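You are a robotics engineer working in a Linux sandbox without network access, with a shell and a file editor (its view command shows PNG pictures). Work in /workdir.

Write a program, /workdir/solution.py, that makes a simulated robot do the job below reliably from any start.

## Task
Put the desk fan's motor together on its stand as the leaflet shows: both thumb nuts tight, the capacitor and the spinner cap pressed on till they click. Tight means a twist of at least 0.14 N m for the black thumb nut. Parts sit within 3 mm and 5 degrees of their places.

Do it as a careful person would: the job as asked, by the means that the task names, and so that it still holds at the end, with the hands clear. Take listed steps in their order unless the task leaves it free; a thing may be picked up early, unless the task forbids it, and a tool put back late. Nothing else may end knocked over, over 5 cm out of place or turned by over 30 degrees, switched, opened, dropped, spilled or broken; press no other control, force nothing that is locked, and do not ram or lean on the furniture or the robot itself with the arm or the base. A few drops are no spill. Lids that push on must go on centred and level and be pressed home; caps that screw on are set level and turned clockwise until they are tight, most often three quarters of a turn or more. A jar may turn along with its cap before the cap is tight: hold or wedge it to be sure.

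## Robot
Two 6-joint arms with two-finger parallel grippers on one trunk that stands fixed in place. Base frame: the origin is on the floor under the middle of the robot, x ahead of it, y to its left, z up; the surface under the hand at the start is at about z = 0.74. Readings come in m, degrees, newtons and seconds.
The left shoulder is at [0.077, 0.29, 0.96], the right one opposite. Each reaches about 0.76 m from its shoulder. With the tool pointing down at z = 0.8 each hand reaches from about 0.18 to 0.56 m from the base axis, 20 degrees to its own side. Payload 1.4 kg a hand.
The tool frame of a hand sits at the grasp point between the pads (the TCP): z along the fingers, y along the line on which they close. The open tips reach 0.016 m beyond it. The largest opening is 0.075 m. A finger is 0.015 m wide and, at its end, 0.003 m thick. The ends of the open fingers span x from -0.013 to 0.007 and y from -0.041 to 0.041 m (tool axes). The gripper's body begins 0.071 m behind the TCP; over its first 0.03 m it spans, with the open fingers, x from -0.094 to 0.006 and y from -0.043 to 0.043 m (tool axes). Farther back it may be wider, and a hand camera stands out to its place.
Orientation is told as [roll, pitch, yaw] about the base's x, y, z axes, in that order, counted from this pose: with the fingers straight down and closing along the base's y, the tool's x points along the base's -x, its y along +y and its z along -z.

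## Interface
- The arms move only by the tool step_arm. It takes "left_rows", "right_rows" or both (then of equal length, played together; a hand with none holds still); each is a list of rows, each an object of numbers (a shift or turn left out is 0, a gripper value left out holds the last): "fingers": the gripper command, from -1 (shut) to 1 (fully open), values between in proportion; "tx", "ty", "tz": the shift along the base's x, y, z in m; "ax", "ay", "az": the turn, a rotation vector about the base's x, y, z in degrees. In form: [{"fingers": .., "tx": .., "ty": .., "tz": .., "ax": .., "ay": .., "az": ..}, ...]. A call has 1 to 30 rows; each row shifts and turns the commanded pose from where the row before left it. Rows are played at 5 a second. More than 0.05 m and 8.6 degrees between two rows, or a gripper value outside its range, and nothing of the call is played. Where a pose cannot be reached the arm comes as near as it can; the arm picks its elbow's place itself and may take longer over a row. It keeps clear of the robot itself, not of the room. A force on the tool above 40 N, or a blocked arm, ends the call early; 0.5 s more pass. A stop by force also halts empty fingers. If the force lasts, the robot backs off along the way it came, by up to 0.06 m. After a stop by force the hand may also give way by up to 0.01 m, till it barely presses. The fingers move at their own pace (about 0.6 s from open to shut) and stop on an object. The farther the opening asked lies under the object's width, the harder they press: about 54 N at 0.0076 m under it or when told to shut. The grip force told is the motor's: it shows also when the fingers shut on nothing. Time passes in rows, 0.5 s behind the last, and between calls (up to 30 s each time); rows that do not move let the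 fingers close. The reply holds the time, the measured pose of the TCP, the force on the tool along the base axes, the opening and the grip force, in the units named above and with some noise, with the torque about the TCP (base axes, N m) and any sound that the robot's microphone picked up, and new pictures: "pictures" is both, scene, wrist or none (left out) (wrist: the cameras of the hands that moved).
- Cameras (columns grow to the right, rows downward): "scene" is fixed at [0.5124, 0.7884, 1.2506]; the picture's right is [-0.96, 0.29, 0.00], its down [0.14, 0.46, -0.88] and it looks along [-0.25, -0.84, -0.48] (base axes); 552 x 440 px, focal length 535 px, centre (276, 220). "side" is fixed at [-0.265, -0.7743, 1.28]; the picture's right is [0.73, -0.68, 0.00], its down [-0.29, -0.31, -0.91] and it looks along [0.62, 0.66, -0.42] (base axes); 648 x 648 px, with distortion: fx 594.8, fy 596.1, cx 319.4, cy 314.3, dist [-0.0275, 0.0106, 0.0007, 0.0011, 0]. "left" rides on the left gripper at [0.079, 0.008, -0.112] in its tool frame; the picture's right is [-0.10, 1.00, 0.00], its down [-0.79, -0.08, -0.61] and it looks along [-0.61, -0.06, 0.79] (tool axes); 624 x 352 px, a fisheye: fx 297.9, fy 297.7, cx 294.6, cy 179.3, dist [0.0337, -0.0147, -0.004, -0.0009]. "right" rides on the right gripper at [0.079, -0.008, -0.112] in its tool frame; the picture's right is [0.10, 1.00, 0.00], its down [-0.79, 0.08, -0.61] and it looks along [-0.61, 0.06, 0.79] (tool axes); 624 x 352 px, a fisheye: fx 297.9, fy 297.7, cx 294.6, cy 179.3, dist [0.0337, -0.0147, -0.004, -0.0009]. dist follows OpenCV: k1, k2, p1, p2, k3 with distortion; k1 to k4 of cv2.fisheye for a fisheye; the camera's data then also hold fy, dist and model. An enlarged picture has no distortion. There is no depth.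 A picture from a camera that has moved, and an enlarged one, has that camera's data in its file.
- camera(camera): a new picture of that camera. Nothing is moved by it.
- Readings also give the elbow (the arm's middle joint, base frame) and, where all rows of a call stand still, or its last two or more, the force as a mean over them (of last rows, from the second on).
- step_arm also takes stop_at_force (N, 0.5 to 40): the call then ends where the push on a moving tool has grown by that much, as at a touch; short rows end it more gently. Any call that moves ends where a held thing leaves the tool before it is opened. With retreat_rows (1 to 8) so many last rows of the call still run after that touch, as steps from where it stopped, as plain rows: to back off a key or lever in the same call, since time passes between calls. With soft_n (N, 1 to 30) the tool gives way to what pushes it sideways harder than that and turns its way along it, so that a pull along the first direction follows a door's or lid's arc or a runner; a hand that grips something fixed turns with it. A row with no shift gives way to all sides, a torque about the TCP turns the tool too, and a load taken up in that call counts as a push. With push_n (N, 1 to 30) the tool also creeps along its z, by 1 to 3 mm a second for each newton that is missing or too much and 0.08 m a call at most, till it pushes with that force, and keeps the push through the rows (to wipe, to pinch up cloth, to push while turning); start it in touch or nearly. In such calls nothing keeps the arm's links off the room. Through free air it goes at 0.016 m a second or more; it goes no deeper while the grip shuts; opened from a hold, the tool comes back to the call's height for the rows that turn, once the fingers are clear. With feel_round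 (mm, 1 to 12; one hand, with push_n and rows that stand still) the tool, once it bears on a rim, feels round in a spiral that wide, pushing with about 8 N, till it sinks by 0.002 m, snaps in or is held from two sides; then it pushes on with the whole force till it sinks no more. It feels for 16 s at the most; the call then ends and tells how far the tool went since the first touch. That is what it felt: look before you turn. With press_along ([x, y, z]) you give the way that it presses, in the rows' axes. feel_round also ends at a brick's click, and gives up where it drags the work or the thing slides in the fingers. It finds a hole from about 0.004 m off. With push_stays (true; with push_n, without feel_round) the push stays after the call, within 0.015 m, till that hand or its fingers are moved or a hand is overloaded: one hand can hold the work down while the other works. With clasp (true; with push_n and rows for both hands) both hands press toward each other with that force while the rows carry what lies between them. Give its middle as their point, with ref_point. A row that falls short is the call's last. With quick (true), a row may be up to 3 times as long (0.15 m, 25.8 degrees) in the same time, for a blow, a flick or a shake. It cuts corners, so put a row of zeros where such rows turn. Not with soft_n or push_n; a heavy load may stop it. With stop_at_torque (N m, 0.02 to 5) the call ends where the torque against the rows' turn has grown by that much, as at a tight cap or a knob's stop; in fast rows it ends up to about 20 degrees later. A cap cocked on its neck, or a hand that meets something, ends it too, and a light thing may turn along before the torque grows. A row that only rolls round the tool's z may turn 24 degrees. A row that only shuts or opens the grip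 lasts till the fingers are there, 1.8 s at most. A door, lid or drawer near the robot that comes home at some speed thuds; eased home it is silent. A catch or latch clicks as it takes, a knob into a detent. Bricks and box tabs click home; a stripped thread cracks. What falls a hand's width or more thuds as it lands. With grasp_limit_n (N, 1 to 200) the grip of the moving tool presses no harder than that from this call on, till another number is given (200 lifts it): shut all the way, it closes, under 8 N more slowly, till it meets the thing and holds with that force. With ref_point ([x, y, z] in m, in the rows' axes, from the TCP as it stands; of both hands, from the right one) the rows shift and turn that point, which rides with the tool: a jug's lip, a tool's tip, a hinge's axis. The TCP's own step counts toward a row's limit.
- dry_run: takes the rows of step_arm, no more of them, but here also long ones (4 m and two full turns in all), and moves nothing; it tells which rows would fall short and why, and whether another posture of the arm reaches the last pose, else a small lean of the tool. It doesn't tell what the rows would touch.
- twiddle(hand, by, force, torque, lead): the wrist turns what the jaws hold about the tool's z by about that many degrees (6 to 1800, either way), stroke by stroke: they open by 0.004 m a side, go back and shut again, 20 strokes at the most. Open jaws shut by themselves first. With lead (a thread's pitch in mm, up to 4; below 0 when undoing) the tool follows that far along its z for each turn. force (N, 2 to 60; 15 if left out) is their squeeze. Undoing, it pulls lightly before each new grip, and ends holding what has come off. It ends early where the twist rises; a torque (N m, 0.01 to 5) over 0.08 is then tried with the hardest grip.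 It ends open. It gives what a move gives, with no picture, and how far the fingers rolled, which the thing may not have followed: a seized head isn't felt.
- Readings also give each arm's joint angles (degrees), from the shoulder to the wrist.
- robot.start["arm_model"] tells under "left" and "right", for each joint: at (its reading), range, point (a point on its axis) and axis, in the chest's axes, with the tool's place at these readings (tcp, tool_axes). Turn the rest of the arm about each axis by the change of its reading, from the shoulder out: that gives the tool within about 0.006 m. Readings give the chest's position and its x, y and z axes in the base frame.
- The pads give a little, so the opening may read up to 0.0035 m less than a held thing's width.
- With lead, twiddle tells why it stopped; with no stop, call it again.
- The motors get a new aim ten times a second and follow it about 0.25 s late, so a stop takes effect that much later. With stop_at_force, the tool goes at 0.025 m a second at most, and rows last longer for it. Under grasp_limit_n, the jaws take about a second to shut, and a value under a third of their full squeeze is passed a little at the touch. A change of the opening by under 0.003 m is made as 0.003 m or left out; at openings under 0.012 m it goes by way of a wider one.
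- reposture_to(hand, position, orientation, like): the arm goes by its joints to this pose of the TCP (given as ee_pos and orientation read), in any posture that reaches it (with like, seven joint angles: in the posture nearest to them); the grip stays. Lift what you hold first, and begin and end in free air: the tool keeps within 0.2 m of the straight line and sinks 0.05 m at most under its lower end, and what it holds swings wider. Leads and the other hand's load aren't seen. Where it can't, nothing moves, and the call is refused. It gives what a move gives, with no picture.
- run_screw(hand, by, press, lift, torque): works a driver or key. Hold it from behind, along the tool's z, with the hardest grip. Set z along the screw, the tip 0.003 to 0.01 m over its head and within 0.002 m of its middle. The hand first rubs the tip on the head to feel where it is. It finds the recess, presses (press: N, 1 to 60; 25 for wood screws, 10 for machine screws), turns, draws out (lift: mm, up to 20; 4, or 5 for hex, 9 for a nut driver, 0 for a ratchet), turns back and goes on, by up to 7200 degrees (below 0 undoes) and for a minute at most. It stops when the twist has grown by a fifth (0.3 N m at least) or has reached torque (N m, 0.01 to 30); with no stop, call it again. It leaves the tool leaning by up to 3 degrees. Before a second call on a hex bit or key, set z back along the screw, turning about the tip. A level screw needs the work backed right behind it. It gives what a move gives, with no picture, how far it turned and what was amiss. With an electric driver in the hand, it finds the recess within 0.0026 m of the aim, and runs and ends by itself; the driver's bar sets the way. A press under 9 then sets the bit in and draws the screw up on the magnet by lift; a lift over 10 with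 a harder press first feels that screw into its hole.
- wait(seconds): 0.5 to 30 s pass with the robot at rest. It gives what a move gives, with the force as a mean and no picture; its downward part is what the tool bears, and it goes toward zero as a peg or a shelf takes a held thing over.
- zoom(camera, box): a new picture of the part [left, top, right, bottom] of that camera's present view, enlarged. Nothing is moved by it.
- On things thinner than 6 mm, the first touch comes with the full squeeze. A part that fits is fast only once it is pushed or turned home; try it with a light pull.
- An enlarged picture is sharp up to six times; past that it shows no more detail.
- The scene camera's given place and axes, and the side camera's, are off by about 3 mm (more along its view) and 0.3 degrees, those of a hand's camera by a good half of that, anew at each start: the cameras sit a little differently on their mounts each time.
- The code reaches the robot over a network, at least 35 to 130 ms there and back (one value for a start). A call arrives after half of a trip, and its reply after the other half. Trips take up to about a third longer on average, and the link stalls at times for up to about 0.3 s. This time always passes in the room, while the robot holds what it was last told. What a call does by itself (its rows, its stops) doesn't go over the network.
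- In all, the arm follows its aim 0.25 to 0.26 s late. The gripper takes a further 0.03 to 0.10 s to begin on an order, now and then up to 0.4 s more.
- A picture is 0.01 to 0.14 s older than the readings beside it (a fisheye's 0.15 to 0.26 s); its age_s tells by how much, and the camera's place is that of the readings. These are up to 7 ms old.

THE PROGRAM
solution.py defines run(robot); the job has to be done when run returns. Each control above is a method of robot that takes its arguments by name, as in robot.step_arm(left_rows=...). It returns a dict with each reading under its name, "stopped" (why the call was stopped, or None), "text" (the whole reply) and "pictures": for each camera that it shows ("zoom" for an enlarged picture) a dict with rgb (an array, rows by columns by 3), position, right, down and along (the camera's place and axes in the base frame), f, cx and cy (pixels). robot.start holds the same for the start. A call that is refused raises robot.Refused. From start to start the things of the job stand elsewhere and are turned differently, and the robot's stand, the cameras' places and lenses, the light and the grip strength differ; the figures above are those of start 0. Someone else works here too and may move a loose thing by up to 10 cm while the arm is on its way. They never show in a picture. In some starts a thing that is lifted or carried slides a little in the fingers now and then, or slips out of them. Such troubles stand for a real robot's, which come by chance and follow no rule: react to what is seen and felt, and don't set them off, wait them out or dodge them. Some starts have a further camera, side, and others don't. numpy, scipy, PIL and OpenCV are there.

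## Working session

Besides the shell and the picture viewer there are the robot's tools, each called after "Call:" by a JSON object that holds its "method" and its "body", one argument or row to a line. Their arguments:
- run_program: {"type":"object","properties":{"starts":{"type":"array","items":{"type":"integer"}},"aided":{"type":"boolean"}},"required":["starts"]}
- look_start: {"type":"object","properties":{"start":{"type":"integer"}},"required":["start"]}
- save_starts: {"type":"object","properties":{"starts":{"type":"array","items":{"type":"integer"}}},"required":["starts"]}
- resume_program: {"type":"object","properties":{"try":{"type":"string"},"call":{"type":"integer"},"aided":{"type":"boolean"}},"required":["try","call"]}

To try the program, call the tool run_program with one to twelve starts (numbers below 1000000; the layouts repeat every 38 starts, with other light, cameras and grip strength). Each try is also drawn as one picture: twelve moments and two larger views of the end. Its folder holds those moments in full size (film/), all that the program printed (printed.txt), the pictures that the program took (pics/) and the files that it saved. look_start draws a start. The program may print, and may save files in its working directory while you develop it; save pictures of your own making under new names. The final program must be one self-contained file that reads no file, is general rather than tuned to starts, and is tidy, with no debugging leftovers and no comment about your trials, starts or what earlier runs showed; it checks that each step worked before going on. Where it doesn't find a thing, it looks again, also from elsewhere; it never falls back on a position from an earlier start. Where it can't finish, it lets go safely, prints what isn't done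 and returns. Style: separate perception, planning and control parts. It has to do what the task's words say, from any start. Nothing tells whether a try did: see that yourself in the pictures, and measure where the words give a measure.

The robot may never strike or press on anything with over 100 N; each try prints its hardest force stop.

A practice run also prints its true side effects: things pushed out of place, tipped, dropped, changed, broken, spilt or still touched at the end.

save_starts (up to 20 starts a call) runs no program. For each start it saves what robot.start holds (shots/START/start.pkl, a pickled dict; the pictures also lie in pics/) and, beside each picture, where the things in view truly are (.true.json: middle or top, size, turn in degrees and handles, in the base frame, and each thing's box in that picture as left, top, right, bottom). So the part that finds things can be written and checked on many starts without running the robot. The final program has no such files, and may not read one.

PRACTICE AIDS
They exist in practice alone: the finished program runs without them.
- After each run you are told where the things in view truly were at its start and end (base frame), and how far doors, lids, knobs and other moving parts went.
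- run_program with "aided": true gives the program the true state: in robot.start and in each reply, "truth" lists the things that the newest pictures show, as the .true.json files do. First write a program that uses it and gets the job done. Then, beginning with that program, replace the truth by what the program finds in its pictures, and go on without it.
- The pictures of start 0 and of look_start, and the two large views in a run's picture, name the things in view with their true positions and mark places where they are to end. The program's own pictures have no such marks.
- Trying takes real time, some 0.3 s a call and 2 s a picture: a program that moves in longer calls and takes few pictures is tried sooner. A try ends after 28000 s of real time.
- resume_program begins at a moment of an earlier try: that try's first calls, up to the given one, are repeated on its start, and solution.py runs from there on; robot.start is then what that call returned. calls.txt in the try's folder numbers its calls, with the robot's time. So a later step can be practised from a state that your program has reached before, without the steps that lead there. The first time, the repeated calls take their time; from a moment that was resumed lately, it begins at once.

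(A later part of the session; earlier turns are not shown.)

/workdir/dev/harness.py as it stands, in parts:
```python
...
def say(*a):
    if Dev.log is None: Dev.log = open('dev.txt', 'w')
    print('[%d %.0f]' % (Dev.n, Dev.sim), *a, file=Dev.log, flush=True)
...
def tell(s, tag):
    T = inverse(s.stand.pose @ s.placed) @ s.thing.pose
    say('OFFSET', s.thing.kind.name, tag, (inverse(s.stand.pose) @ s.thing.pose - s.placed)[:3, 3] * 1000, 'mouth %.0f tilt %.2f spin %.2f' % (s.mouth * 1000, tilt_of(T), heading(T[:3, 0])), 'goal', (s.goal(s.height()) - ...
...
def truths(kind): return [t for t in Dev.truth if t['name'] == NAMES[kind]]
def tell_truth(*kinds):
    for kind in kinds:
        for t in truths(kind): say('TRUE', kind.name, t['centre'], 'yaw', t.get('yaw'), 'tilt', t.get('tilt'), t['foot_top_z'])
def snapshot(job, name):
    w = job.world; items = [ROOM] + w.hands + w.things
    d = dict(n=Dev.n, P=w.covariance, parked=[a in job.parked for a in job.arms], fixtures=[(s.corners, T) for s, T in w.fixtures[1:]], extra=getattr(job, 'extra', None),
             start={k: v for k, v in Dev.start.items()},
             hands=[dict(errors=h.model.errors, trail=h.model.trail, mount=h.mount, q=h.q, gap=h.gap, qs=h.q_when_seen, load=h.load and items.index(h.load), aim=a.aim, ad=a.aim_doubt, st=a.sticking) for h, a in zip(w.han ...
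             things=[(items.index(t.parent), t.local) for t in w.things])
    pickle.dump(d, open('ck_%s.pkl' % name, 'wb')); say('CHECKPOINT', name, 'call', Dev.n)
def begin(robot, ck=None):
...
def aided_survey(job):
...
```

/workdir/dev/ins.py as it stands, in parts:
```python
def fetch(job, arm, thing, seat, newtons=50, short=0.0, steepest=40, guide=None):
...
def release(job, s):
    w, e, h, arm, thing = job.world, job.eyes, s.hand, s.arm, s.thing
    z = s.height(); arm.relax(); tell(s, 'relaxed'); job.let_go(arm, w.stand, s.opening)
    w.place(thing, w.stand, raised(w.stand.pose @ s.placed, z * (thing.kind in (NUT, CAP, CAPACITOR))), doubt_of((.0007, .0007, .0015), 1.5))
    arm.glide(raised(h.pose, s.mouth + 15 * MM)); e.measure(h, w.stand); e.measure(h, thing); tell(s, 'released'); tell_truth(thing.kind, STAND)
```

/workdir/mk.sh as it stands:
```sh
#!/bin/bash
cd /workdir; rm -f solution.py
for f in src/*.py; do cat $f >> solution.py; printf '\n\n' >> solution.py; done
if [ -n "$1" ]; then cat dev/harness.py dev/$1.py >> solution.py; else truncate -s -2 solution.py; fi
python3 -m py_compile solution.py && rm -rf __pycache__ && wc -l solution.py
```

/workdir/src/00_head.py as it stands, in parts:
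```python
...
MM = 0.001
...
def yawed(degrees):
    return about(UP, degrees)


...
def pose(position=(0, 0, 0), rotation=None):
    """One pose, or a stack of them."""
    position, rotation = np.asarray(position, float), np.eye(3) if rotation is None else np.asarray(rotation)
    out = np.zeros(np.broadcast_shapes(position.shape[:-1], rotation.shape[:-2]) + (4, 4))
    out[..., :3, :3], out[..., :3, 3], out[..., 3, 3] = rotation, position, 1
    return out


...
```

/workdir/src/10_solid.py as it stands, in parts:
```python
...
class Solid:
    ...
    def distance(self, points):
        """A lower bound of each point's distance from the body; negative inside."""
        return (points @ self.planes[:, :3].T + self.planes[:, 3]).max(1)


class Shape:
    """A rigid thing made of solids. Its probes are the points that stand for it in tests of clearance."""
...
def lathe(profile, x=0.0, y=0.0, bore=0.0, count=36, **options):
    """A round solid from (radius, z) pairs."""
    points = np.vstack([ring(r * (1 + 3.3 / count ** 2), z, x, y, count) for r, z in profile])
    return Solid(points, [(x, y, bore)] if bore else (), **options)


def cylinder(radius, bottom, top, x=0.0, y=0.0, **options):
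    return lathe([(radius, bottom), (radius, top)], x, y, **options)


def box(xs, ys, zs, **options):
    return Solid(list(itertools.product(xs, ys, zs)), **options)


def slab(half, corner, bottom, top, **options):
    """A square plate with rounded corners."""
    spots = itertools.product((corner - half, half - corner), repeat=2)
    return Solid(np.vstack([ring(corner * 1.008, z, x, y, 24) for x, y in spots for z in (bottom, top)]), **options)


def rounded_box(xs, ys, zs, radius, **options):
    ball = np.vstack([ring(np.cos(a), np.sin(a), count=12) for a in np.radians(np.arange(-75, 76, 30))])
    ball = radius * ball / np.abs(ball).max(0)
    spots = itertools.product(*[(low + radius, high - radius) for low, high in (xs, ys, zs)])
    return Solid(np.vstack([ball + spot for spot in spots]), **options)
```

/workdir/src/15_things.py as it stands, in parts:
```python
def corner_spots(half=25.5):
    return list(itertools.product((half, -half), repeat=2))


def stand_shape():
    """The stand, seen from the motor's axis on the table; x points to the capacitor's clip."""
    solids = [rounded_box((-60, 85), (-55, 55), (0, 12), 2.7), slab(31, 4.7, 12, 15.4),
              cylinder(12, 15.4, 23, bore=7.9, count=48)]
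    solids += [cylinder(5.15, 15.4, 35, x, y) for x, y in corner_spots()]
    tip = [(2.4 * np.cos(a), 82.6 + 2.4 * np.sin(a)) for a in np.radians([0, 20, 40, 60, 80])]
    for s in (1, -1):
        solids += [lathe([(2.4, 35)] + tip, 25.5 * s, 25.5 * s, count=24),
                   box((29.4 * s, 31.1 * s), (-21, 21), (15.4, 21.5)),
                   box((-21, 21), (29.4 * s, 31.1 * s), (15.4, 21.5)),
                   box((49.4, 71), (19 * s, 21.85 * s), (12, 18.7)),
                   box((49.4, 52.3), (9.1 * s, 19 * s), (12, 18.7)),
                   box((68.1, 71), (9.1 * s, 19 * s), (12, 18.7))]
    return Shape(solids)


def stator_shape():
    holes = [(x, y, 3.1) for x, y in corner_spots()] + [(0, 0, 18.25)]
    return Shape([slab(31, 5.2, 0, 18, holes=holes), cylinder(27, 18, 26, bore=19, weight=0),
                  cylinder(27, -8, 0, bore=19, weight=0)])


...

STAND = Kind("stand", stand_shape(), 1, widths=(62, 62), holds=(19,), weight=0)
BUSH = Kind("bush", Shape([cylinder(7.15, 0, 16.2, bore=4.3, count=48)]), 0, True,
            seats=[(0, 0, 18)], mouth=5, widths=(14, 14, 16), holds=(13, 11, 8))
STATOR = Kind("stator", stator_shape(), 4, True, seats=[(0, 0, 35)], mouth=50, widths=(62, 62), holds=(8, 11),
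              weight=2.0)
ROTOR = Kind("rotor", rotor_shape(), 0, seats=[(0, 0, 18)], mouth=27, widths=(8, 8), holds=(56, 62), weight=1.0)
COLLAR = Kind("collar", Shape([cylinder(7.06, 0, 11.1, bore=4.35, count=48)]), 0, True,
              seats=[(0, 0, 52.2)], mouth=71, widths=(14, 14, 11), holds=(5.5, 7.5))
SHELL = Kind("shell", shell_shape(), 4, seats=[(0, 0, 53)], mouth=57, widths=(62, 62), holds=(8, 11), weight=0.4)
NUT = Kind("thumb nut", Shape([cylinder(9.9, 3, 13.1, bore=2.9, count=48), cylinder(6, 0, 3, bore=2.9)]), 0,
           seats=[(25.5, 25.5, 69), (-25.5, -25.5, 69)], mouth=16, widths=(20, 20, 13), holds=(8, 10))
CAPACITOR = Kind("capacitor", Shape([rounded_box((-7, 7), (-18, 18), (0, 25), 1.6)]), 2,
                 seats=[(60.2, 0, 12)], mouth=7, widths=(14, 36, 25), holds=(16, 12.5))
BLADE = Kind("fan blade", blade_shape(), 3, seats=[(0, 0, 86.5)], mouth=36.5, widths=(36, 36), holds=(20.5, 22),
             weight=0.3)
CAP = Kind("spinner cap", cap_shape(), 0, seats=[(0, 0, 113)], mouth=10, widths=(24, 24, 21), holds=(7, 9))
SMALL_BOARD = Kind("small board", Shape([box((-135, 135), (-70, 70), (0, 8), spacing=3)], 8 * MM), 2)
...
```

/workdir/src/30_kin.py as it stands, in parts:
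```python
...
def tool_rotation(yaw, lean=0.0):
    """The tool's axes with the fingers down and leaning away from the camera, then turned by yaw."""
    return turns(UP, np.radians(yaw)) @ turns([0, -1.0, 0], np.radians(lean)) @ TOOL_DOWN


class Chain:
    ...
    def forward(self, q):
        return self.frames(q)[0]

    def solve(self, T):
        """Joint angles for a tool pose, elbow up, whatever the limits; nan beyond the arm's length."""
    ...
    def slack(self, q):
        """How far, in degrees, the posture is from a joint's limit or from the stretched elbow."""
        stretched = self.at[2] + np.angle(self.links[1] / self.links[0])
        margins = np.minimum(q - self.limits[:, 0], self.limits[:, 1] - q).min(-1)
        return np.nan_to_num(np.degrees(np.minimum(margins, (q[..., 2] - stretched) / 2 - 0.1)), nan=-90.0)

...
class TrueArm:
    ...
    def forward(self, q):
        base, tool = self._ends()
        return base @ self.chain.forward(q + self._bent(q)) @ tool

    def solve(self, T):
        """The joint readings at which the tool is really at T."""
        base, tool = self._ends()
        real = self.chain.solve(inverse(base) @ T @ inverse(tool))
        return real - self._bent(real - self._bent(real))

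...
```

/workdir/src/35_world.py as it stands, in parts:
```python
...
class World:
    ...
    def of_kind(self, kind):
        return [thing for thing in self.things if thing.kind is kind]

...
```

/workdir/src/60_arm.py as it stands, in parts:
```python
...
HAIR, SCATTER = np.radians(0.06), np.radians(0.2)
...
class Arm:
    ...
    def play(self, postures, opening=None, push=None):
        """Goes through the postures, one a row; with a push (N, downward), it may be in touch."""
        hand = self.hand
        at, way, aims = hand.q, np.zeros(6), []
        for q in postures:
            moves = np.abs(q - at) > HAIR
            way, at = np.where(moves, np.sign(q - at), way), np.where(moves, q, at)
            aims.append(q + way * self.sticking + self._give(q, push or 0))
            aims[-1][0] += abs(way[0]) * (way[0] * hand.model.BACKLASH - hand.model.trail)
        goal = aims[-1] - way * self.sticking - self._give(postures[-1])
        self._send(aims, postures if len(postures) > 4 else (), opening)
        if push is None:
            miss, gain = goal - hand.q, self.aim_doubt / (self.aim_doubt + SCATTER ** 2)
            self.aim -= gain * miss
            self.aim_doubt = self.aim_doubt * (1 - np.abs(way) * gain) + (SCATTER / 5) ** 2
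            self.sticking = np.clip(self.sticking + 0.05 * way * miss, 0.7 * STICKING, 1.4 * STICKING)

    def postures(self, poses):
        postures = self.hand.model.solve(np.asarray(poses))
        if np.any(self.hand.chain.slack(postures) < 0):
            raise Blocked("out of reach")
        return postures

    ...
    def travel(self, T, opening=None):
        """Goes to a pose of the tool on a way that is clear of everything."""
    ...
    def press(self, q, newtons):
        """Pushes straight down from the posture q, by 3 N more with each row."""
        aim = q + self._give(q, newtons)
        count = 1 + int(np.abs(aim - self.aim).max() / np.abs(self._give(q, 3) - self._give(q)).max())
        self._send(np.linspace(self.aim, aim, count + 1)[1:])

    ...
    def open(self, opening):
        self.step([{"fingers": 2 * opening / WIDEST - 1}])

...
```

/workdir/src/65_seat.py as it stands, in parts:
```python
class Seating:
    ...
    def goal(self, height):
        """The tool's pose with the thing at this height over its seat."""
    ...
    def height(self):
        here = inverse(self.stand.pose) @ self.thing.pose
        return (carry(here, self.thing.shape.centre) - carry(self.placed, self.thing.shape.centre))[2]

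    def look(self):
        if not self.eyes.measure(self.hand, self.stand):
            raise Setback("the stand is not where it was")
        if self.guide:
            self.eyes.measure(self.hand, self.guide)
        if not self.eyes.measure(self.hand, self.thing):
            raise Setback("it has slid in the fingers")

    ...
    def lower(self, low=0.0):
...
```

```bash
cd /workdir && python3 - <<'E'
import re
p='src/15_things.py'; s=open(p).read()
a=s.index('def stand_shape'); b=s.index('def stator_shape')
s=s[:a]+'''def stand_shape():
    """The stand, seen from the motor's axis on the table; x points to the capacitor's clip."""
    solids = [rounded_box((-60, 85), (-55, 55), (2, 14), 2.7), slab(31.05, 4.7, 14, 17.45),
              cylinder(12, 17.45, 24.9, bore=7.9, count=48)]
    solids += [cylinder(5.15, 17.45, 37, x, y) for x, y in corner_spots()]
    tip = [(2.4 * np.cos(a), 84.2 + 2.4 * np.sin(a)) for a in np.radians([0, 20, 40, 60, 80])]
    for s in (1, -1):
        solids += [lathe([(2.4, 37)] + tip, 25.5 * s, 25.5 * s, count=24),
                   box((29.4 * s, 31.1 * s), (-21, 21), (17.45, 23.5)),
                   box((-21, 21), (29.4 * s, 31.1 * s), (17.45, 23.5)),
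                   box((49.4, 71), (19 * s, 21.85 * s), (14, 20.7)),
                   box((49.4, 52.3), (9.1 * s, 19 * s), (14, 20.7)),
                   box((68.1, 71), (9.1 * s, 19 * s), (14, 20.7))]
    return Shape(solids)


'''+s[b:]
s=s.replace('holds=(19,), weight=0','holds=(21,), weight=0')
s=s.replace('seats=[(0, 0, 18)], mouth=5,','seats=[(0, 0, 18)], mouth=7,')
s=s.replace('seats=[(0, 0, 35)], mouth=50,','seats=[(0, 0, 37)], mouth=49.5,').replace('weight=2.0)','weight=2.3)')
s=s.replace('seats=[(0, 0, 18)], mouth=27, widths=(8, 8), holds=(56, 62), weight=1.0','seats=[(0, 0, 22)], mouth=25, widths=(8, 8), holds=(56, 62), weight=1.5')
s=s.replace('seats=[(0, 0, 52.2)], mouth=71','seats=[(0, 0, 56.2)], mouth=71')
s=s.replace('seats=[(0, 0, 53)], mouth=57','seats=[(0, 0, 55)], mouth=59')
s=s.replace('seats=[(25.5, 25.5, 69), (-25.5, -25.5, 69)], mouth=16','seats=[(25.5, 25.5, 71), (-25.5, -25.5, 71)], mouth=15.5')
s=s.replace('seats=[(60.2, 0, 12)]','seats=[(60.2, 0, 14)]').replace('seats=[(0, 0, 86.5)]','seats=[(0, 0, 90.5)]').replace('seats=[(0, 0, 113)]','seats=[(0, 0, 117)]')
open(p,'w').write(s)
p='src/60_arm.py'; s=open(p).read()
s=s.replace('''            miss, gain = goal - hand.q, self.aim_doubt / (self.aim_doubt + SCATTER ** 2)
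''','''            miss = goal - hand.q
            gain = np.maximum(self.aim_doubt / (self.aim_doubt + SCATTER ** 2), 1 - 2 * SCATTER / (np.abs(miss) + 1e-9))
''')
s=s.replace("self.sticking + 0.05 * way * miss,","self.sticking + 0.05 * way * np.clip(miss, -SCATTER, SCATTER),")
open(p,'w').write(s)
E
grep -n "" runs/016_start31/dev.txt | grep -E "OFFSET|TRUE|grasp|CHECK|Error|Setback" | cut -c1-220 | head -70; cat dev/x1.py dev/x2.py dev/x4.py dev/x6.py
```

```text
4:[18 30] TRUE bush [0.429, 0.322, 0.756] yaw 159.0 tilt 0 [0.748, 0.764]
13:[24 44]    step l 1 {'grasp_limit_n': 50} [428.7 322.  769.2] F [-3.6, 0.4, 1.3] M [0.0, 0.01, -0.02] g 12.3  
14:[24 44] grasp bush 1.4656269225317133 0.054573395158292216 [ 0.98  0.   22.44]
21:[29 51] OFFSET bush after look [-1.03 -3.95 25.56] mouth 5 tilt 0.32 spin -0.20 goal [3.49 2.  ]
28:[32 57] OFFSET bush before sink [ 0.03 -0.01  8.  ] mouth 5 tilt 0.11 spin -0.06 goal [0.01 0.06]
31:[33 58] OFFSET bush before stir [1.33 0.14 5.64] mouth 5 tilt 0.35 spin -0.04 goal [-0.88  0.83]
33:[34 65] OFFSET bush after stir [-0.67 -0.29  1.96] mouth 5 tilt 0.15 spin 0.04 goal [ 0.61 -0.29]
34:[34 65] OFFSET bush after sink [-0.67 -0.29  1.96] mouth 5 tilt 0.15 spin 0.04 goal [ 0.61 -0.29]
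36:[35 66] OFFSET bush relaxed [-0.42 -0.42  2.17] mouth 5 tilt 0.12 spin 0.06 goal [ 0.57 -0.06]
42:[39 68] OFFSET bush released [-1.11 -0.27 -2.01] mouth 5 tilt 0.18 spin 0.00 goal [ 1.18 -1.37]
43:[39 68] TRUE bush [0.438, 0.046, 0.766] yaw -165.0 tilt 0 [0.758, 0.774]
44:[39 68] TRUE stand [0.446, 0.037, 0.783] yaw -47.0 tilt 0 [0.74, 0.826]
45:[39 68] CHECKPOINT after_bush call 39
50:[42 75] TRUE stator [0.335, -0.134, 0.765] yaw 160.0 tilt 0 [0.748, 0.782]
59:[48 88]    step r 1 {'grasp_limit_n': 50} [ 334.3 -136.1  774.1] F [-1.1, -1.8, -0.2] M [-0.01, 0.03, 0.04] g 61.7  
60:[48 88] grasp stator 0.8374356589764356 14.998154800944295 [ 3.31  0.   17.92]
67:[53 94] OFFSET stator after look [ 0.71 -1.27 57.59] mouth 50 tilt 0.80 spin 0.42 goal [0.25 1.23]
76:[57 100] OFFSET stator before sink [ 0.31 -0.47 48.81] mouth 50 tilt 0.48 spin -0.08 goal [0.02 0.45]
85:[61 105] OFFSET stator after sink [-0.22 -1.2   0.38] mouth 50 tilt 0.07 spin -0.03 goal [1.05 0.64]
87:[62 106] OFFSET stator relaxed [-0.36 -1.2   0.58] mouth 50 tilt 0.07 spin -0.13 goal [1.15 0.53]
93:[66 110] OFFSET stator released [-0.28 -1.09  0.55] mouth 50 tilt 0.14 spin 0.03 goal [2.57 1.56]
94:[66 110] TRUE stator [0.436, 0.046, 0.786] yaw 133.0 tilt 0 [0.769, 0.803]
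95:[66 110] TRUE stand [0.446, 0.037, 0.783] yaw -47.0 tilt 0 [0.74, 0.826]
96:[66 110] CHECKPOINT after_stator call 66
101:[69 118] TRUE rotor [0.51, 0.324, 0.804] yaw -87.0 tilt 0 [0.752, 0.857]
110:[76 137]    step l 1 {'grasp_limit_n': 50} [511.  324.2 817.7] F [-4.5, 0.4, 1.2] M [0.01, -0.04, 0.02] g 7.2  
111:[76 137] grasp rotor 0.07795320583928969 4.717220609609086 [ 6.81  0.   66.09]
119:[82 144] OFFSET rotor after look [-2.4  -1.47 43.8 ] mouth 27 tilt 0.51 spin -0.34 goal [2.3  0.17]
124:[84 148] OFFSET rotor before sink [-1.01  0.25 30.09] mouth 27 tilt 0.13 spin 0.13 goal [-0.39 -0.42]
131:[87 151] OFFSET rotor after sink [-1.1  -0.12  1.42] mouth 27 tilt 0.20 spin 0.08 goal [ 0.65 -0.59]
133:[88 152] OFFSET rotor relaxed [-0.98 -0.47  1.71] mouth 27 tilt 0.21 spin 0.02 goal [ 0.77 -0.36]
139:[92 155] OFFSET rotor released [-0.91  0.05  1.86] mouth 27 tilt 0.26 spin 0.00 goal [ 0.87 -1.18]
140:[92 155] TRUE rotor [0.437, 0.047, 0.814] yaw -117.0 tilt 0 [0.762, 0.867]
141:[92 155] TRUE stand [0.446, 0.037, 0.783] yaw -47.0 tilt 0 [0.74, 0.826]
142:[92 155] CHECKPOINT after_rotor call 92
146:[94 160] TRUE collar [0.521, 0.268, 0.753] yaw -105.0 tilt 0 [0.748, 0.759]
147:[94 160] SETBACK no grasp
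154:[99 181] TRUE collar [0.521, 0.268, 0.753] yaw -105.0 tilt 0 [0.748, 0.759]
155:[99 181] SETBACK no grasp
162:[104 204] TRUE collar [0.521, 0.268, 0.753] yaw -105.0 tilt 0 [0.748, 0.759]
163:[104 204] SETBACK no grasp
174:UnboundLocalError: cannot access local variable 'g' where it is not associated with a value
@guarded
def run(robot):
    job = begin(robot); w, e, P = job.world, job.eyes, job.planner; L, R = job.arms
    aided_survey(job); snapshot(job, 'survey')
    st = w.stand; job.use(L)
    grasp = job.take(L, st, lambda load, width: Reach(None, 0, 0, 0), 200)
    say('grasp', grasp.cost, steepness(grasp.pose)); L.step([{}, {}, {}])
    T0 = L.hand.pose
    for k in range(4):
        L.glide(raised(L.hand.pose, 4 * MM)); L.step([{}, {}, {}], pictures='scene' if k == 3 else 'none'); tell_truth(STAND)
    e.measure(L.hand, st); e.measure(L.hand, w.boards[0], e.wide(L.hand))
    say('stand at', st.pose[:3, 3], tilt_of(st.pose))
    goal = pose((0.345, 0.02, TABLE + 8 * MM), yawed(heading(st.pose[:3, 0]) + 45))
    L.glide(goal @ inverse(st.local)); L.settle(goal @ inverse(st.local))
    L.glide(raised(goal, -9 * MM) @ inverse(st.local), 2 * MM); L.step([{}, {}, {}])
    job.let_go(L, ROOM, grasp.opening); T = st.pose
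    w.place(st, ROOM, pose((*T[:2, 3], TABLE), yawed(heading(T[:3, 0]))), doubt_of((.003, .003, .0001), .02, 2))
    L.glide(raised(L.hand.pose, 40 * MM)); e.measure(L.hand, st)
    L.glide(raised(L.hand.pose, 60 * MM)); e.measure(L.hand, st); tell_truth(STAND); say(st.centre, heading(st.pose[:3, 0]))
    snapshot(job, 'moved')
    rng = np.random.default_rng(0)
    for k in range(10):
        T = shifted(L.hand.pose, rng.normal(size=3) * 2 * MM); say('target', k); L.settle(T, 0.2 * MM, tries=4)
@guarded
def run(robot):
    job = begin(robot, '/workdir/runs/008_start0/ck_moved.pkl'); w, e, P = job.world, job.eyes, job.planner; L, R = job.arms
    out = []
    def go(tag, rows):
        r = L.step(rows); out.append((tag, rows, L.hand.q, r['left_ee_pos'], r['left_orientation'], r['left_joint angles'], r['time_s']))
    for k in range(3): go('zero', [{}])
    for k in range(8): go('tiny', [{'tz': 1e-6}])
    for k in range(16): go('az+', [{'az': 0.06}])
    for k in range(16): go('z-', [{'tz': -0.0004}])
    for k in range(14): go('x+', [{'tx': 0.0004}])
    for k in range(14): go('x-', [{'tx': -0.0004}] )
    for k in range(8): go('x-4', [{'tx': -0.0001}] * 4)
    for k in range(8): go('y', [{'ty': 0.005 * (-1) ** k}])
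    for k in range(8): go('y5', [{'ty': 0.001 * (-1) ** k}] * 5)
    pickle.dump(out, open('out.pkl', 'wb'))
@guarded
def run(robot):
    job = begin(robot); w, e, P = job.world, job.eyes, job.planner; L, R = job.arms
    old = [h.mount for h in w.hands]; cal = Eyes.calibrate
    def calibrate(self, hand):
        cal(self, hand); hand.mount = hand.told_mount; p = self.wide(hand); p.blockers = []
        fit = fit_edges([p], hand_shape(hand.gap), hand.pose, 5 * MM, (hand.pose, np.linalg.inv(doubt_of(2 * MM, 0.15)))); hand.mount = inverse(fit.pose) @ p.pose; return fit
    Eyes.calibrate = calibrate
    aided_survey(job); rec = []; rng = np.random.default_rng(1)
    def keep(p): return dict(rgb=p.rgb, pose=e.aligned(p).pose, focal=p.focal, centre=p.centre, tool=p.hand.pose, gap=p.hand.gap)
    for th in w.parts:
        if th.kind.tumbles and truths(th.kind)[0]['tilt'] > 2 and th.kind is not NUT: continue
        arm = job.arms[int(th.centre[1] < 0)]; h = arm.hand; job.use(arm); c = th.centre; out = heading(c - h.base); board = w.boards[job.arms.index(arm)]
        for dist, yaw, lean in ((0.11, 0, 10), (0.05, 50, 5), (0.04, -50, 15)):
            T = backed_off(pose(c + UP * th.shape.radius * (th.kind is ROTOR), tool_rotation(out + yaw, lean)), dist)
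            if not np.isfinite(P.strain(h, T)) or gaps(T[None], bare_hand(h.gap), P.obstacles(), 0.02)[0] < 0.01: continue
            try: arm.travel(T)
            except Blocked: continue
            p = e.wide(h); e.measure(h, board, p); e.measure(h, w.stand, p)
            p = e.zoom(h, [c], th.shape.radius + 6 * MM); f = e.identify(p, th, c, 8 * MM)[0]
            rec.append(dict(kind=th.kind.name, fit=f.pose, score=f.score, pic=keep(p), truth=min(truths(th.kind), key=lambda t: np.linalg.norm(t['centre'] - c))))
            say('REC', th.kind.name, f.pose[:3, 3] * 1000, tilt_of(f.pose), rec[-1]['truth']['centre'], rec[-1]['truth']['foot_top_z'])
    pickle.dump(rec, open('rec.pkl', 'wb'))
    for arm in job.arms:
        h = arm.hand; job.use(arm); board = w.boards[job.arms.index(arm)]
        spots = [carry(board.pose, (x, y, 0.008)) for x in np.arange(-.08, .01, .01) for y in np.arange(-.04, .05, .01)]
        spots = [pose(c + UP * 0.03, tool_rotation(0)) for c in spots]; room = gaps(np.array(spots), bare_hand(0.01), P.obstacles(board), 0.05); T = spots[int(np.argmax(room))]
        arm.travel(raised(T, 0.02), 0.02); arm.open(0.0); p = e.wide(h); e.measure(h, board, p); e.measure(h, w.stand, p); arm.glide(raised(T, -0.006))
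        for k in range(7):
            arm.step([{'tz': -0.003}, {}, {}]); say('TOUCH', carry(h.pose, (0.001, 0, 0.016)) * 1000)
        arm.step([{'tz': 0.021}]); arm.glide(raised(T, 0.03))
        for g in (0.02, 0.04, 0.075):
            arm.open(g); e.zoom(h, carry(h.pose, [(0.007, s * (g / 2 + .005), z) for s in (1, -1) for z in (0.016, 0)]), 8 * MM)
exec(open('/workdir/dev/ins.py').read())
@guarded
def run(robot):
    job = begin(robot, '/workdir/runs/014_start31/ck_over_bush.pkl'); w, e, P = job.world, job.eyes, job.planner; L, R = job.arms
    rng = np.random.default_rng(0)
    arm = L; h = arm.hand; th = w.of_kind(BUSH)[0]; seat = BUSH.seats[0]
    alike = pose(rotation=yawed(heading(offset(job, th, seat)[:3, 0])))
    if th.pose[2, 2] < 0: alike = alike @ BUSH.flip
    goal = lambda z: raised(w.stand.pose @ seat @ pose((-.0006, .0002, 0)) @ alike, z) @ inverse(th.local)
    m = 4.7 * MM
    for k in range(20):
        a = rng.uniform(0, 6.3); off = np.array([np.cos(a), np.sin(a), 0]) * 1.6 * MM
        g = lambda z: shifted(goal(z), off)
        arm.glide(g(m + 3 * MM)); arm.settle(g(m + 3 * MM), 1.2 * MM, th.local[:3, 3], 2)
        arm.glide(g(m - 1 * MM), push=1.0); tell(job, th, seat, 'PECK %d' % k)
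        z = offset(job, th, seat)[2, 3]
        if z > m - 1.5 * MM:
            if k % 4 == 3:
                r = arm.step([{}] * 5, push_n=4, feel_round=4, press_along=[0, 0, -1]); tell(job, th, seat, '   FEEL'); arm.lose_aim()
                if not r['stopped']: arm.glide(raised(h.pose, 25 * MM))
            else:
                n = np.arange(27); rad = (0.7 + (3.0, 3.0, 4.5)[k % 4] * n / 26) * MM; push = (1.0, 2.0, 2.0)[k % 4]
                ps = [shifted(g(z - 0.5 * MM), rr * np.array([np.cos(i * 0.8), np.sin(i * 0.8), 0])) for i, rr in zip(n, rad)]
                arm.play(arm.postures(ps + [g(z - 1 * MM)]), push=push); tell(job, th, seat, '   STIR %d' % (k % 4))
        arm.glide(raised(h.pose, 10 * MM))
```

```bash
cd /workdir && python3 - <<'E'
p='src/10_solid.py'; s=open(p).read()
s=s.replace('''        return (points @ self.planes[:, :3].T + self.planes[:, 3]).max(1)
''','''        result = (points @ self.planes[:, :3].T + self.planes[:, 3]).max(1)
        for x, y, r in self.holes[self.holes[:, 2] > 10 * MM]:
            result = np.maximum(result, r - np.hypot(points[:, 0] - x, points[:, 1] - y))
        return result
''')
open(p,'w').write(s)
E
cat > dev/x3.py <<'E'
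exec(open('/workdir/dev/ins.py').read())
@guarded
def run(robot):
    job = begin(robot); w, e, P = job.world, job.eyes, job.planner; L, R = job.arms
    aided_survey(job); snapshot(job, 'survey')
    one = lambda k: w.of_kind(k)[0]
    if truths(CAPACITOR)[0]['tilt'] < 5:
        s = fetch(job, L, one(CAPACITOR), CAPACITOR.seats[0]); snapshot(job, 'held')
        try: s.lower(0.0045)
        except Setback as x: say(x)
        snapshot(job, 'over'); tell_truth(CAPACITOR)
        q = L.postures(s.goal(s.height()))
        for n in (4, 8, 12, 16, 20, 25, 30, 35):
            L.press(q, n); tell(s, 'press %d' % n)
            if 'click' in L.text: break
        release(job, s); snapshot(job, 'after_cap')
        return
    for arm, kind, guide in ((L, BUSH, None), (R, STATOR, None), (L, ROTOR, None), (L, COLLAR, ROTOR), (R, SHELL, ROTOR)):
        short = 0.006 * (kind is COLLAR)
        s = fetch(job, arm, one(kind), kind.seats[0], short=short, guide=guide and one(guide))
        s.lower(short); release(job, s); snapshot(job, 'after_' + kind.name.split()[-1])
    s = fetch(job, L, one(NUT), NUT.seats[0], steepest=3); snapshot(job, 'nut_held')
    L.travel(s.goal(s.mouth + 14 * MM)); s.look(); snapshot(job, 'nut_over')
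E
./mk.sh x3
```

```text
1695 solution.py
```

Call:
{"method": "run_program", "body": {
  "starts": [31,34],
  "aided": true
}}

```text
start 31: the program ran to its end; ended at 376 s after 201 calls; force stops 0; side effects: none; picture: runs/017_start31/film.png
truly, at the start (base frame, m): blue motor stand middle [0.446, 0.037, 0.783], turned -47.0 degrees; bronze bush middle [0.429, 0.322, 0.756], turned 159.0 degrees; wound stator middle [0.335, -0.134, 0.765], turned 160.0 degrees; rotor with its shaft middle [0.51, 0.324, 0.804], turned -87.0 degrees; red fibre collar middle [0.521, 0.268, 0.753], turned -105.0 degrees; front motor shell middle [0.281, -0.337, 0.755], turned -72.0 degrees; teal fan blade middle [0.462, -0.237, 0.761], turned -95.0 degrees; black thumb nut middle [0.256, 0.371, 0.746], turned -121.0 degrees; black thumb nut middle [0.289, 0.269, 0.754], turned 44.0 degrees; yellow run capacitor middle [0.334, 0.266, 0.755], turned -30.0 degrees; white spinner cap middle [0.405, 0.366, 0.758], turned -146.0 degrees; small fan parts board middle [0.415, 0.319, 0.752], turned -87.0 degrees; large fan parts board middle [0.418, -0.225, 0.744], turned -95.0 degrees; fan motor leaflet middle [0.686, -0.016, 0.873], turned -89.0 degrees; red t-shirt middle [0.691, 0.339, 0.772], its own corners (two of the hem, then the upper outer ends) [[0.687, 0.418, 0.741], [0.695, 0.346, 0.741], [0.593, 0.29, 0.741], [0.768, 0.394, 0.741]], the middle of its top edge [0.669, 0.256, 0.745], 20% lying open
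truly, at the end (base frame, m): blue motor stand middle [0.446, 0.037, 0.783], turned -47.0 degrees; bronze bush middle [0.437, 0.046, 0.766], turned 43.0 degrees; wound stator middle [0.437, 0.046, 0.786], turned 133.0 degrees; rotor with its shaft middle [0.437, 0.046, 0.814], turned -122.0 degrees; red fibre collar middle [0.437, 0.046, 0.801], turned 56.0 degrees; front motor shell middle [0.437, 0.046, 0.805], turned 43.0 degrees; teal fan blade middle [0.462, -0.237, 0.761], turned -95.0 degrees; black thumb nut middle [0.256, 0.371, 0.746], turned -121.0 degrees; black thumb nut middle [0.289, 0.269, 0.754], turned 44.0 degrees; yellow run capacitor middle [0.333, 0.266, 0.755], turned -99.0 degrees; white spinner cap middle [0.404, 0.366, 0.758], turned -146.0 degrees; small fan parts board middle [0.414, 0.32, 0.752], turned -87.0 degrees; mug middle [0.07, -0.61, 0.847], turned 110.0 degrees; large fan parts board middle [0.418, -0.225, 0.744], turned -95.0 degrees; green water bowl middle [-0.02, -0.73, 0.828], turned 90.0 degrees
):
  File "solution.py", line 1669, in run
    try: body(robot)
         ~~~~^^^^^^^
  File "solution.py", line 1694, in run
    s = fetch(job, L, one(NUT), NUT.seats[0], steepest=3); snapshot(job, 'nut_held')
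  File "<string>", line 6, in fetch
  File "solution.py", line 1663, in aided_identify
    arm.travel(shifted(T, -back * out))
    ~~~~~~~~~~^^^^^^^^^^^^^^^^^^^^^^^^^
  File "solution.py", line 1394, in travel
    self.play(np.array([np.interp(ticks, clock, joint) for joint in path.T]).T, opening)
    ~~~~~~~~~^^^^^^^^^^^^^^^^^^^^^^^^^^^^^^^^^^^^^^^^^^^^^^^^^^^^^^^^^^^^^^^^^^^^^^^^^^^
  File "solution.py", line 1352, in play
    self._send(aims, postures if len(postures) > 4 else (), opening)
    ~~~~~~~~~~^^^^^^^^^^^^^^^^^^^^^^^^^^^^^^^^^^^^^^^^^^^^^^^^^^^^^^
  File "solution.py", line 1332, in _send
    raise Blocked("the arm was stopped")
<run_path>.Blocked: the arm was stopped

calls 201 sim 375.5 real 822 cpu 105

start 34: the program ran to its end; ended at 36 s after 17 calls; force stops 0; side effects: none; picture: runs/017_start34/film.png
truly, at the start (base frame, m): blue motor stand middle [0.444, -0.017, 0.783], turned 10.0 degrees; bronze bush middle [0.404, 0.336, 0.756], turned -173.0 degrees; wound stator middle [0.263, -0.186, 0.765], turned 70.0 degrees; rotor with its shaft middle [0.455, 0.275, 0.804], turned -90.0 degrees; red fibre collar middle [0.492, 0.226, 0.753], turned -60.0 degrees; front motor shell middle [0.261, -0.329, 0.758], turned 107.0 degrees; teal fan blade middle [0.424, -0.31, 0.761], turned -164.0 degrees; black thumb nut middle [0.207, 0.339, 0.746], turned 147.0 degrees; black thumb nut middle [0.295, 0.274, 0.754], turned -77.0 degrees; yellow run capacitor middle [0.26, 0.239, 0.76], turned -90.0 degrees; white spinner cap middle [0.187, 0.305, 0.751], turned 40.0 degrees; large fan parts board middle [0.352, -0.263, 0.744], turned -87.0 degrees; small fan parts board middle [0.36, 0.275, 0.752], turned -90.0 degrees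; fan motor leaflet middle [0.651, -0.049, 0.873], turned -90.0 degrees; steel test chassis middle [0.53, 0.15, 1.391], turned -90.0 degrees; red t-shirt middle [0.641, 0.289, 0.772], its own corners (two of the hem, then the upper outer ends) [[0.637, 0.368, 0.741], [0.645, 0.296, 0.741], [0.543, 0.24, 0.741], [0.718, 0.344, 0.741]], the middle of its top edge [0.619, 0.205, 0.745], 20% lying open
truly, at the end (base frame, m): blue motor stand middle [0.444, -0.017, 0.783], turned 10.0 degrees; bronze bush middle [0.404, 0.336, 0.756], turned -173.0 degrees; wound stator middle [0.263, -0.186, 0.765], turned 70.0 degrees; rotor with its shaft middle [0.455, 0.275, 0.804], turned -90.0 degrees; red fibre collar middle [0.492, 0.226, 0.753], turned -60.0 degrees; front motor shell middle [0.261, -0.329, 0.758], turned 107.0 degrees; teal fan blade middle [0.424, -0.31, 0.761], turned -164.0 degrees; black thumb nut middle [0.207, 0.339, 0.746], turned 147.0 degrees; black thumb nut middle [0.295, 0.274, 0.754], turned -77.0 degrees; yellow run capacitor middle [0.26, 0.239, 0.76], turned -90.0 degrees; white spinner cap middle [0.187, 0.305, 0.751], turned 40.0 degrees; small fan parts board middle [0.36, 0.275, 0.752], turned -90.0 degrees; large fan parts board middle [0.352, -0.263, 0.744], turned -87.0 degrees; mug middle [0.02, -0.66, 0.847], turned 110.0 degrees; red t-shirt middle [0.641, 0.289, 0.772], its own corners (two of the hem, then the upper outer ends) [[0.637, 0.368, 0.741], [0.645, 0.296, 0.741], [0.543, 0.24, 0.741], [0.718, 0.344, 0.741]], the middle of its top edge [0.619, 0.205, 0.745], 20% lying open
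last):
  File "solution.py", line 1669, in run
    try: body(robot)
         ~~~~^^^^^^^
  File "solution.py", line 1680, in run
    s = fetch(job, L, one(CAPACITOR), CAPACITOR.seats[0]); snapshot(job, 'held')
  File "<string>", line 6, in fetch
  File "solution.py", line 1663, in aided_identify
    arm.travel(shifted(T, -back * out))
    ~~~~~~~~~~^^^^^^^^^^^^^^^^^^^^^^^^^
  File "solution.py", line 1394, in travel
    self.play(np.array([np.interp(ticks, clock, joint) for joint in path.T]).T, opening)
    ~~~~~~~~~^^^^^^^^^^^^^^^^^^^^^^^^^^^^^^^^^^^^^^^^^^^^^^^^^^^^^^^^^^^^^^^^^^^^^^^^^^^
  File "solution.py", line 1352, in play
    self._send(aims, postures if len(postures) > 4 else (), opening)
    ~~~~~~~~~~^^^^^^^^^^^^^^^^^^^^^^^^^^^^^^^^^^^^^^^^^^^^^^^^^^^^^^
  File "solution.py", line 1332, in _send
    raise Blocked("the arm was stopped")
<run_path>.Blocked: the arm was stopped

calls 17 sim 36.0 real 72 cpu 20
```

```bash
cd /workdir && tail -25 runs/017_start34/dev.txt | cut -c1-420 | head -14; grep -E "OFFSET|TRUE|grasp |CHECK|Error|SETBACK" runs/017_start31/dev.txt | cut -c1-200 | tail -42;  tail -19 runs/017_start31/dev.txt | head -4| cut -c1-500; tail -2 runs/017_start34/calls.txt | cut -c1-1500
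```

```text
[15 31] match stand score 0.59 share 0.95 inn [ 3.65  0.59 -0.35  0.05 -0.33  0.17] sd [2.69 2.18 1.71 0.29 0.3  0.22] t 1.2
[15 31] match small board score 0.85 share 0.64 inn [ 1.4  -0.55 -2.07  0.03 -0.1   0.02] sd [1.26 0.72 0.95 0.15 0.21 0.24] t 0.1
[16 31] match stand score 0.74 share 1.00 inn [-0.44  0.25  1.02  0.33 -0.03 -0.06] sd [0.55 0.42 0.69 0.13 0.18 0.16] t 0.4
[16 31] CHECKPOINT survey call 16
[17 36]    step l 9  [239.3 239.3 874.5] F [2.0, -0.4, 0.2] M [0.02, 0.02, 0.03] g 75.0  ["left hand out of reach, approached as far as the arm can: row 8 (row 8: the arm would meet the robot's body; short by 0.009 m and 2.0 degrees)"]
[17 36] Traceback (most recent call last):
  File "solution.py", line 1669, in run
    try: body(robot)
         ~~~~^^^^^^^
  File "solution.py", line 1680, in run
    s = fetch(job, L, one(CAPACITOR), CAPACITOR.seats[0]); snapshot(job, 'held')
  File "<string>", line 6, in fetch
  File "solution.py", line 1663, in aided_identify
    arm.travel(shifted(T, -back * out))
[114 211] OFFSET collar after look [ 0.7   0.34 84.72] mouth 71 tilt 0.38 spin -0.12 goal [-0.2   0.61]
[115 214] OFFSET collar before sink [-0.14  0.83 74.58] mouth 71 tilt 0.10 spin -0.03 goal [ 0.11 -0.44]
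[121 222] OFFSET collar after sink [-0.59 -0.03  3.02] mouth 71 tilt 0.20 spin -0.07 goal [ 0.37 -0.39]
[122 223] OFFSET collar relaxed [-0.17  0.12  3.34] mouth 71 tilt 0.11 spin -0.05 goal [-0.  -0.2]
[126 227] OFFSET collar released [ 0.25  0.08 -0.55] mouth 71 tilt 0.30 spin 0.00 goal [-1.13  0.9 ]
[126 227] TRUE collar [0.438, 0.047, 0.8] yaw 56.0 tilt 0 [0.795, 0.806]
[126 227] TRUE stand [0.446, 0.037, 0.783] yaw -47.0 tilt 0 [0.74, 0.826]
[126 227] CHECKPOINT after_collar call 126
[129 233] TRUE shell [0.281, -0.337, 0.755] yaw -72.0 tilt 6 [0.74, 0.77]
[136 252] grasp shell 2.2529213128727084 16.587990612068488 [ 3.05  0.   17.3 ]
[142 261] OFFSET shell after look [-0.97 -0.22 82.64] mouth 59 tilt 0.65 spin 0.31 goal [ 1.68 -0.23]
[145 266] OFFSET shell before sink [ 0.52  0.42 60.64] mouth 59 tilt 0.30 spin 0.14 goal [-0.02  0.26]
[148 270] OFFSET shell before stir [-0.06  1.5  22.03] mouth 59 tilt 0.22 spin -0.02 goal [-0.93 -1.06]
[149 277] OFFSET shell after stir [ 0.1   1.37 22.78] mouth 59 tilt 0.23 spin 0.05 goal [-0.9  -0.75]
[149 277] OFFSET shell after sink [ 0.1   1.37 22.78] mouth 59 tilt 0.23 spin 0.05 goal [-0.9  -0.75]
[154 283] OFFSET shell before sink [ 0.41 -0.28 58.62] mouth 59 tilt 0.43 spin 0.00 goal [0.55 0.59]
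[158 288] OFFSET shell before stir [ 0.05  0.9  21.83] mouth 59 tilt 0.39 spin -0.02 goal [-0.43 -0.45]
[159 295] OFFSET shell after stir [ 0.07  1.16 23.18] mouth 59 tilt 0.15 spin 0.01 goal [-0.69 -0.65]
[159 295] OFFSET shell after sink [ 0.07  1.16 23.18] mouth 59 tilt 0.15 spin 0.01 goal [-0.69 -0.65]
[163 297] OFFSET shell after look [ 0.55 -0.69 59.7 ] mouth 59 tilt 0.30 spin 0.08 goal [0.74 0.91]
[167 303] OFFSET shell before sink [ 0.86  0.96 63.05] mouth 59 tilt 0.11 spin -0.08 goal [-0.62  0.03]
[170 307] OFFSET shell before stir [ 0.45  0.83 21.97] mouth 59 tilt 0.15 spin -0.03 goal [-0.75 -0.26]
[171 314] OFFSET shell after stir [ 0.69  0.75 22.24] mouth 59 tilt 0.29 spin 0.05 goal [-0.78  0.08]
[171 314] OFFSET shell after sink [ 0.69  0.75 22.24] mouth 59 tilt 0.29 spin 0.05 goal [-0.78  0.08]
[173 317] OFFSET shell before sink [ 0.54  0.67 61.17] mouth 59 tilt 0.01 spin 0.01 goal [-0.16  0.02]
[176 321] OFFSET shell before stir [ 0.04 -3.18 30.19] mouth 59 tilt 0.61 spin 0.04 goal [2.51 2.13]
[177 327] OFFSET shell after stir [ 0.43 -0.91 23.26] mouth 59 tilt 0.45 spin 0.08 goal [0.52 0.83]
[178 329] OFFSET shell before stir [ 0.16  0.91 21.53] mouth 59 tilt 0.30 spin 0.04 goal [-0.53 -0.45]
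[179 335] OFFSET shell after stir [ 0.69  0.78 22.46] mouth 59 tilt 0.39 spin 0.05 goal [-0.77  0.08]
[179 335] OFFSET shell after sink [ 0.69  0.78 22.46] mouth 59 tilt 0.39 spin 0.05 goal [-0.77  0.08]
[183 337] OFFSET shell after look [ 0.28 -2.42 57.01] mouth 59 tilt 0.28 spin 0.08 goal [2.02 1.83]
[187 343] OFFSET shell before sink [ 0.61 -0.56 60.15] mouth 59 tilt 0.13 spin -0.02 goal [0.48 0.81]
[190 347] OFFSET shell before stir [-0.02 -2.63 29.95] mouth 59 tilt 0.52 spin -0.00 goal [2.09 1.67]
[191 353] OFFSET shell after stir [ 0.36 -0.64 22.94] mouth 59 tilt 0.38 spin 0.07 goal [0.33 0.59]
[192 355] OFFSET shell before stir [ 0.41  1.2  21.59] mouth 59 tilt 0.27 spin -0.06 goal [-0.97 -0.46]
[193 361] OFFSET shell after stir [ 0.84 -0.84 12.23] mouth 59 tilt 0.52 spin 0.14 goal [-0.09  1.08]
[194 363] OFFSET shell after sink [ 0.48 -0.47 -0.17] mouth 59 tilt 0.07 spin 0.10 goal [0.04 0.69]
[195 364] OFFSET shell relaxed [ 0.14 -0.48  0.13] mouth 59 tilt 0.12 spin 0.22 goal [0.25 0.47]
[199 367] OFFSET shell released [-0.06 -0.79  0.39] mouth 59 tilt 0.19 spin 0.22 goal [3.2  3.18]
[199 367] TRUE shell [0.437, 0.046, 0.805] yaw 43.0 tilt 0 [0.795, 0.816]
[199 367] TRUE stand [0.446, 0.037, 0.783] yaw -47.0 tilt 0 [0.74, 0.826]
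[199 367] CHECKPOINT after_shell call 199
  File "solution.py", line 1669, in run
    try: body(robot)
         ~~~~^^^^^^^
  File "solution.py", line 1694, in run
16 33.1 s zoom
17 36.0 s step_arm
```

```bash
cd /workdir && cat > dev/x7.py <<'E'
@guarded
def run(robot):
    job = begin(robot); h = job.world.hands[0]; T0 = h.chain.forward(h.q); out = []
    def rows_of(poses):
        return [dict(zip(("tx", "ty", "tz", "ax", "ay", "az"), np.r_[t[:3], np.degrees(t[3:])].tolist())) for t in map(twist_between, poses, poses[1:])]
    for az, z, yaw, lean in itertools.product((-60, -25, 10), (0.77, 0.83, 0.89, 0.95), (0, 45, -45, 90, -90), (0, -25, 25)):
        d = yawed(az)[:, 0]
        poses = [pose(np.r_[h.base[:2], z] + d * r, tool_rotation(az + yaw, lean)) for r in np.arange(0.36, 0.085, -0.01)]
        poses = [T for T in poses if h.chain.slack(h.chain.solve(T)) > 1]
        if not poses: continue
        rep = job.robot._r.dry_run(left_rows=rows_of([T0] + poses))
        out.append((az, z, yaw, lean, poses, rep['text']))
        if len(out) < 6: say(rep['text'], rep.keys())
    pickle.dump(out, open('out.pkl', 'wb'))
E
./mk.sh x7
```

```text
1686 solution.py
```

Call:
{"method": "run_program", "body": {
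  "starts": [31]
}}

```text
start 31: the program ran to its end; ended at 20 s after 180 calls; force stops 0; side effects: none; picture: runs/018_start31/film.png
truly, at the start (base frame, m): blue motor stand middle [0.446, 0.037, 0.783], turned -47.0 degrees; bronze bush middle [0.429, 0.322, 0.756], turned 159.0 degrees; wound stator middle [0.335, -0.134, 0.765], turned 160.0 degrees; rotor with its shaft middle [0.51, 0.324, 0.804], turned -87.0 degrees; red fibre collar middle [0.521, 0.268, 0.753], turned -105.0 degrees; front motor shell middle [0.281, -0.337, 0.755], turned -72.0 degrees; teal fan blade middle [0.462, -0.237, 0.761], turned -95.0 degrees; black thumb nut middle [0.256, 0.371, 0.746], turned -121.0 degrees; black thumb nut middle [0.289, 0.269, 0.754], turned 44.0 degrees; yellow run capacitor middle [0.334, 0.266, 0.755], turned -30.0 degrees; white spinner cap middle [0.405, 0.366, 0.758], turned -146.0 degrees; small fan parts board middle [0.415, 0.319, 0.752], turned -87.0 degrees; large fan parts board middle [0.418, -0.225, 0.744], turned -95.0 degrees; fan motor leaflet middle [0.686, -0.016, 0.873], turned -89.0 degrees; red t-shirt middle [0.691, 0.339, 0.772], its own corners (two of the hem, then the upper outer ends) [[0.687, 0.418, 0.741], [0.695, 0.346, 0.741], [0.593, 0.29, 0.741], [0.768, 0.394, 0.741]], the middle of its top edge [0.669, 0.256, 0.745], 20% lying open
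truly, at the end (base frame, m): blue motor stand middle [0.446, 0.037, 0.783], turned -47.0 degrees; bronze bush middle [0.429, 0.322, 0.756], turned 159.0 degrees; wound stator middle [0.335, -0.134, 0.765], turned 160.0 degrees; rotor with its shaft middle [0.51, 0.324, 0.804], turned -87.0 degrees; red fibre collar middle [0.521, 0.268, 0.753], turned -105.0 degrees; front motor shell middle [0.281, -0.337, 0.755], turned -72.0 degrees; teal fan blade middle [0.462, -0.237, 0.761], turned -95.0 degrees; black thumb nut middle [0.256, 0.371, 0.746], turned -121.0 degrees; black thumb nut middle [0.289, 0.269, 0.754], turned 44.0 degrees; yellow run capacitor middle [0.334, 0.266, 0.755], turned -30.0 degrees; white spinner cap middle [0.405, 0.366, 0.758], turned -146.0 degrees; small fan parts board middle [0.415, 0.319, 0.752], turned -87.0 degrees; large fan parts board middle [0.418, -0.225, 0.744], turned -95.0 degrees; fan motor leaflet middle [0.686, -0.016, 0.873], turned -89.0 degrees; red t-shirt middle [0.691, 0.339, 0.772], its own corners (two of the hem, then the upper outer ends) [[0.687, 0.418, 0.741], [0.695, 0.346, 0.741], [0.593, 0.29, 0.741], [0.768, 0.394, 0.741]], the middle of its top edge [0.669, 0.256, 0.745], 20% lying open
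calls 0 sim 0 real 158 cpu 16
```

```bash
cd /workdir && head -c 3000 runs/018_start31/dev.txt
```

```text
[0 0] left hand would fall short: row 1, 2, 3, 4, 5, 6, 7, 8, 9, 10, 11, 12, 13, 14, 15, 16, 17, 18, 19, 20, 21, 22, 23, 24, 25, 26, 27, 28 (row 1: the arm would meet the other arm; short by 0.17 m and 30.0 degrees; no clear posture reaches the last pose from here) dict_keys(['stopped', 'text', 'left hand would fall short', 'pictures'])
[0 0] left hand would fall short: row 1, 2, 3, 4, 5, 6, 7, 8, 9, 10, 11, 12, 13, 14, 15, 16, 17, 18, 19, 20, 21, 22, 23, 24, 25, 26, 27, 28 (row 1: the arm would meet the other arm; short by 0.191 m and 36.0 degrees; no clear posture reaches the last pose from here) dict_keys(['stopped', 'text', 'left hand would fall short', 'pictures'])
[0 0] left hand would fall short: row 1, 2, 3, 4, 5, 6, 7, 8, 9, 10, 11, 12, 13, 14, 15, 16, 17, 18, 19, 20, 21 (row 1: the arm would meet the other arm; short by 0.141 m and 27.0 degrees; no clear posture reaches the last pose from here) dict_keys(['stopped', 'text', 'left hand would fall short', 'pictures'])
[0 0] left hand would fall short: row 1, 2, 3, 4, 5, 6, 7, 8, 9, 10, 11, 12, 13, 14, 15, 16, 17, 18, 19, 20, 21, 22, 23, 24, 25, 26, 27, 28 (row 1: the arm would meet the other arm; short by 0.149 m and 6.0 degrees; no clear posture reaches the last pose from here) dict_keys(['stopped', 'text', 'left hand would fall short', 'pictures'])
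[0 0] left hand would fall short: row 1, 2, 3, 4, 5, 6, 7, 8, 9, 10, 11, 12, 13, 14, 15, 16, 17, 18, 19, 20, 21, 22, 23, 24, 25, 26, 27, 28 (row 1: the arm would meet the other arm; short by 0.135 m and 11.0 degrees; no clear posture reaches the last pose from here) dict_keys(['stopped', 'text', 'left hand would fall short', 'pictures'])
```

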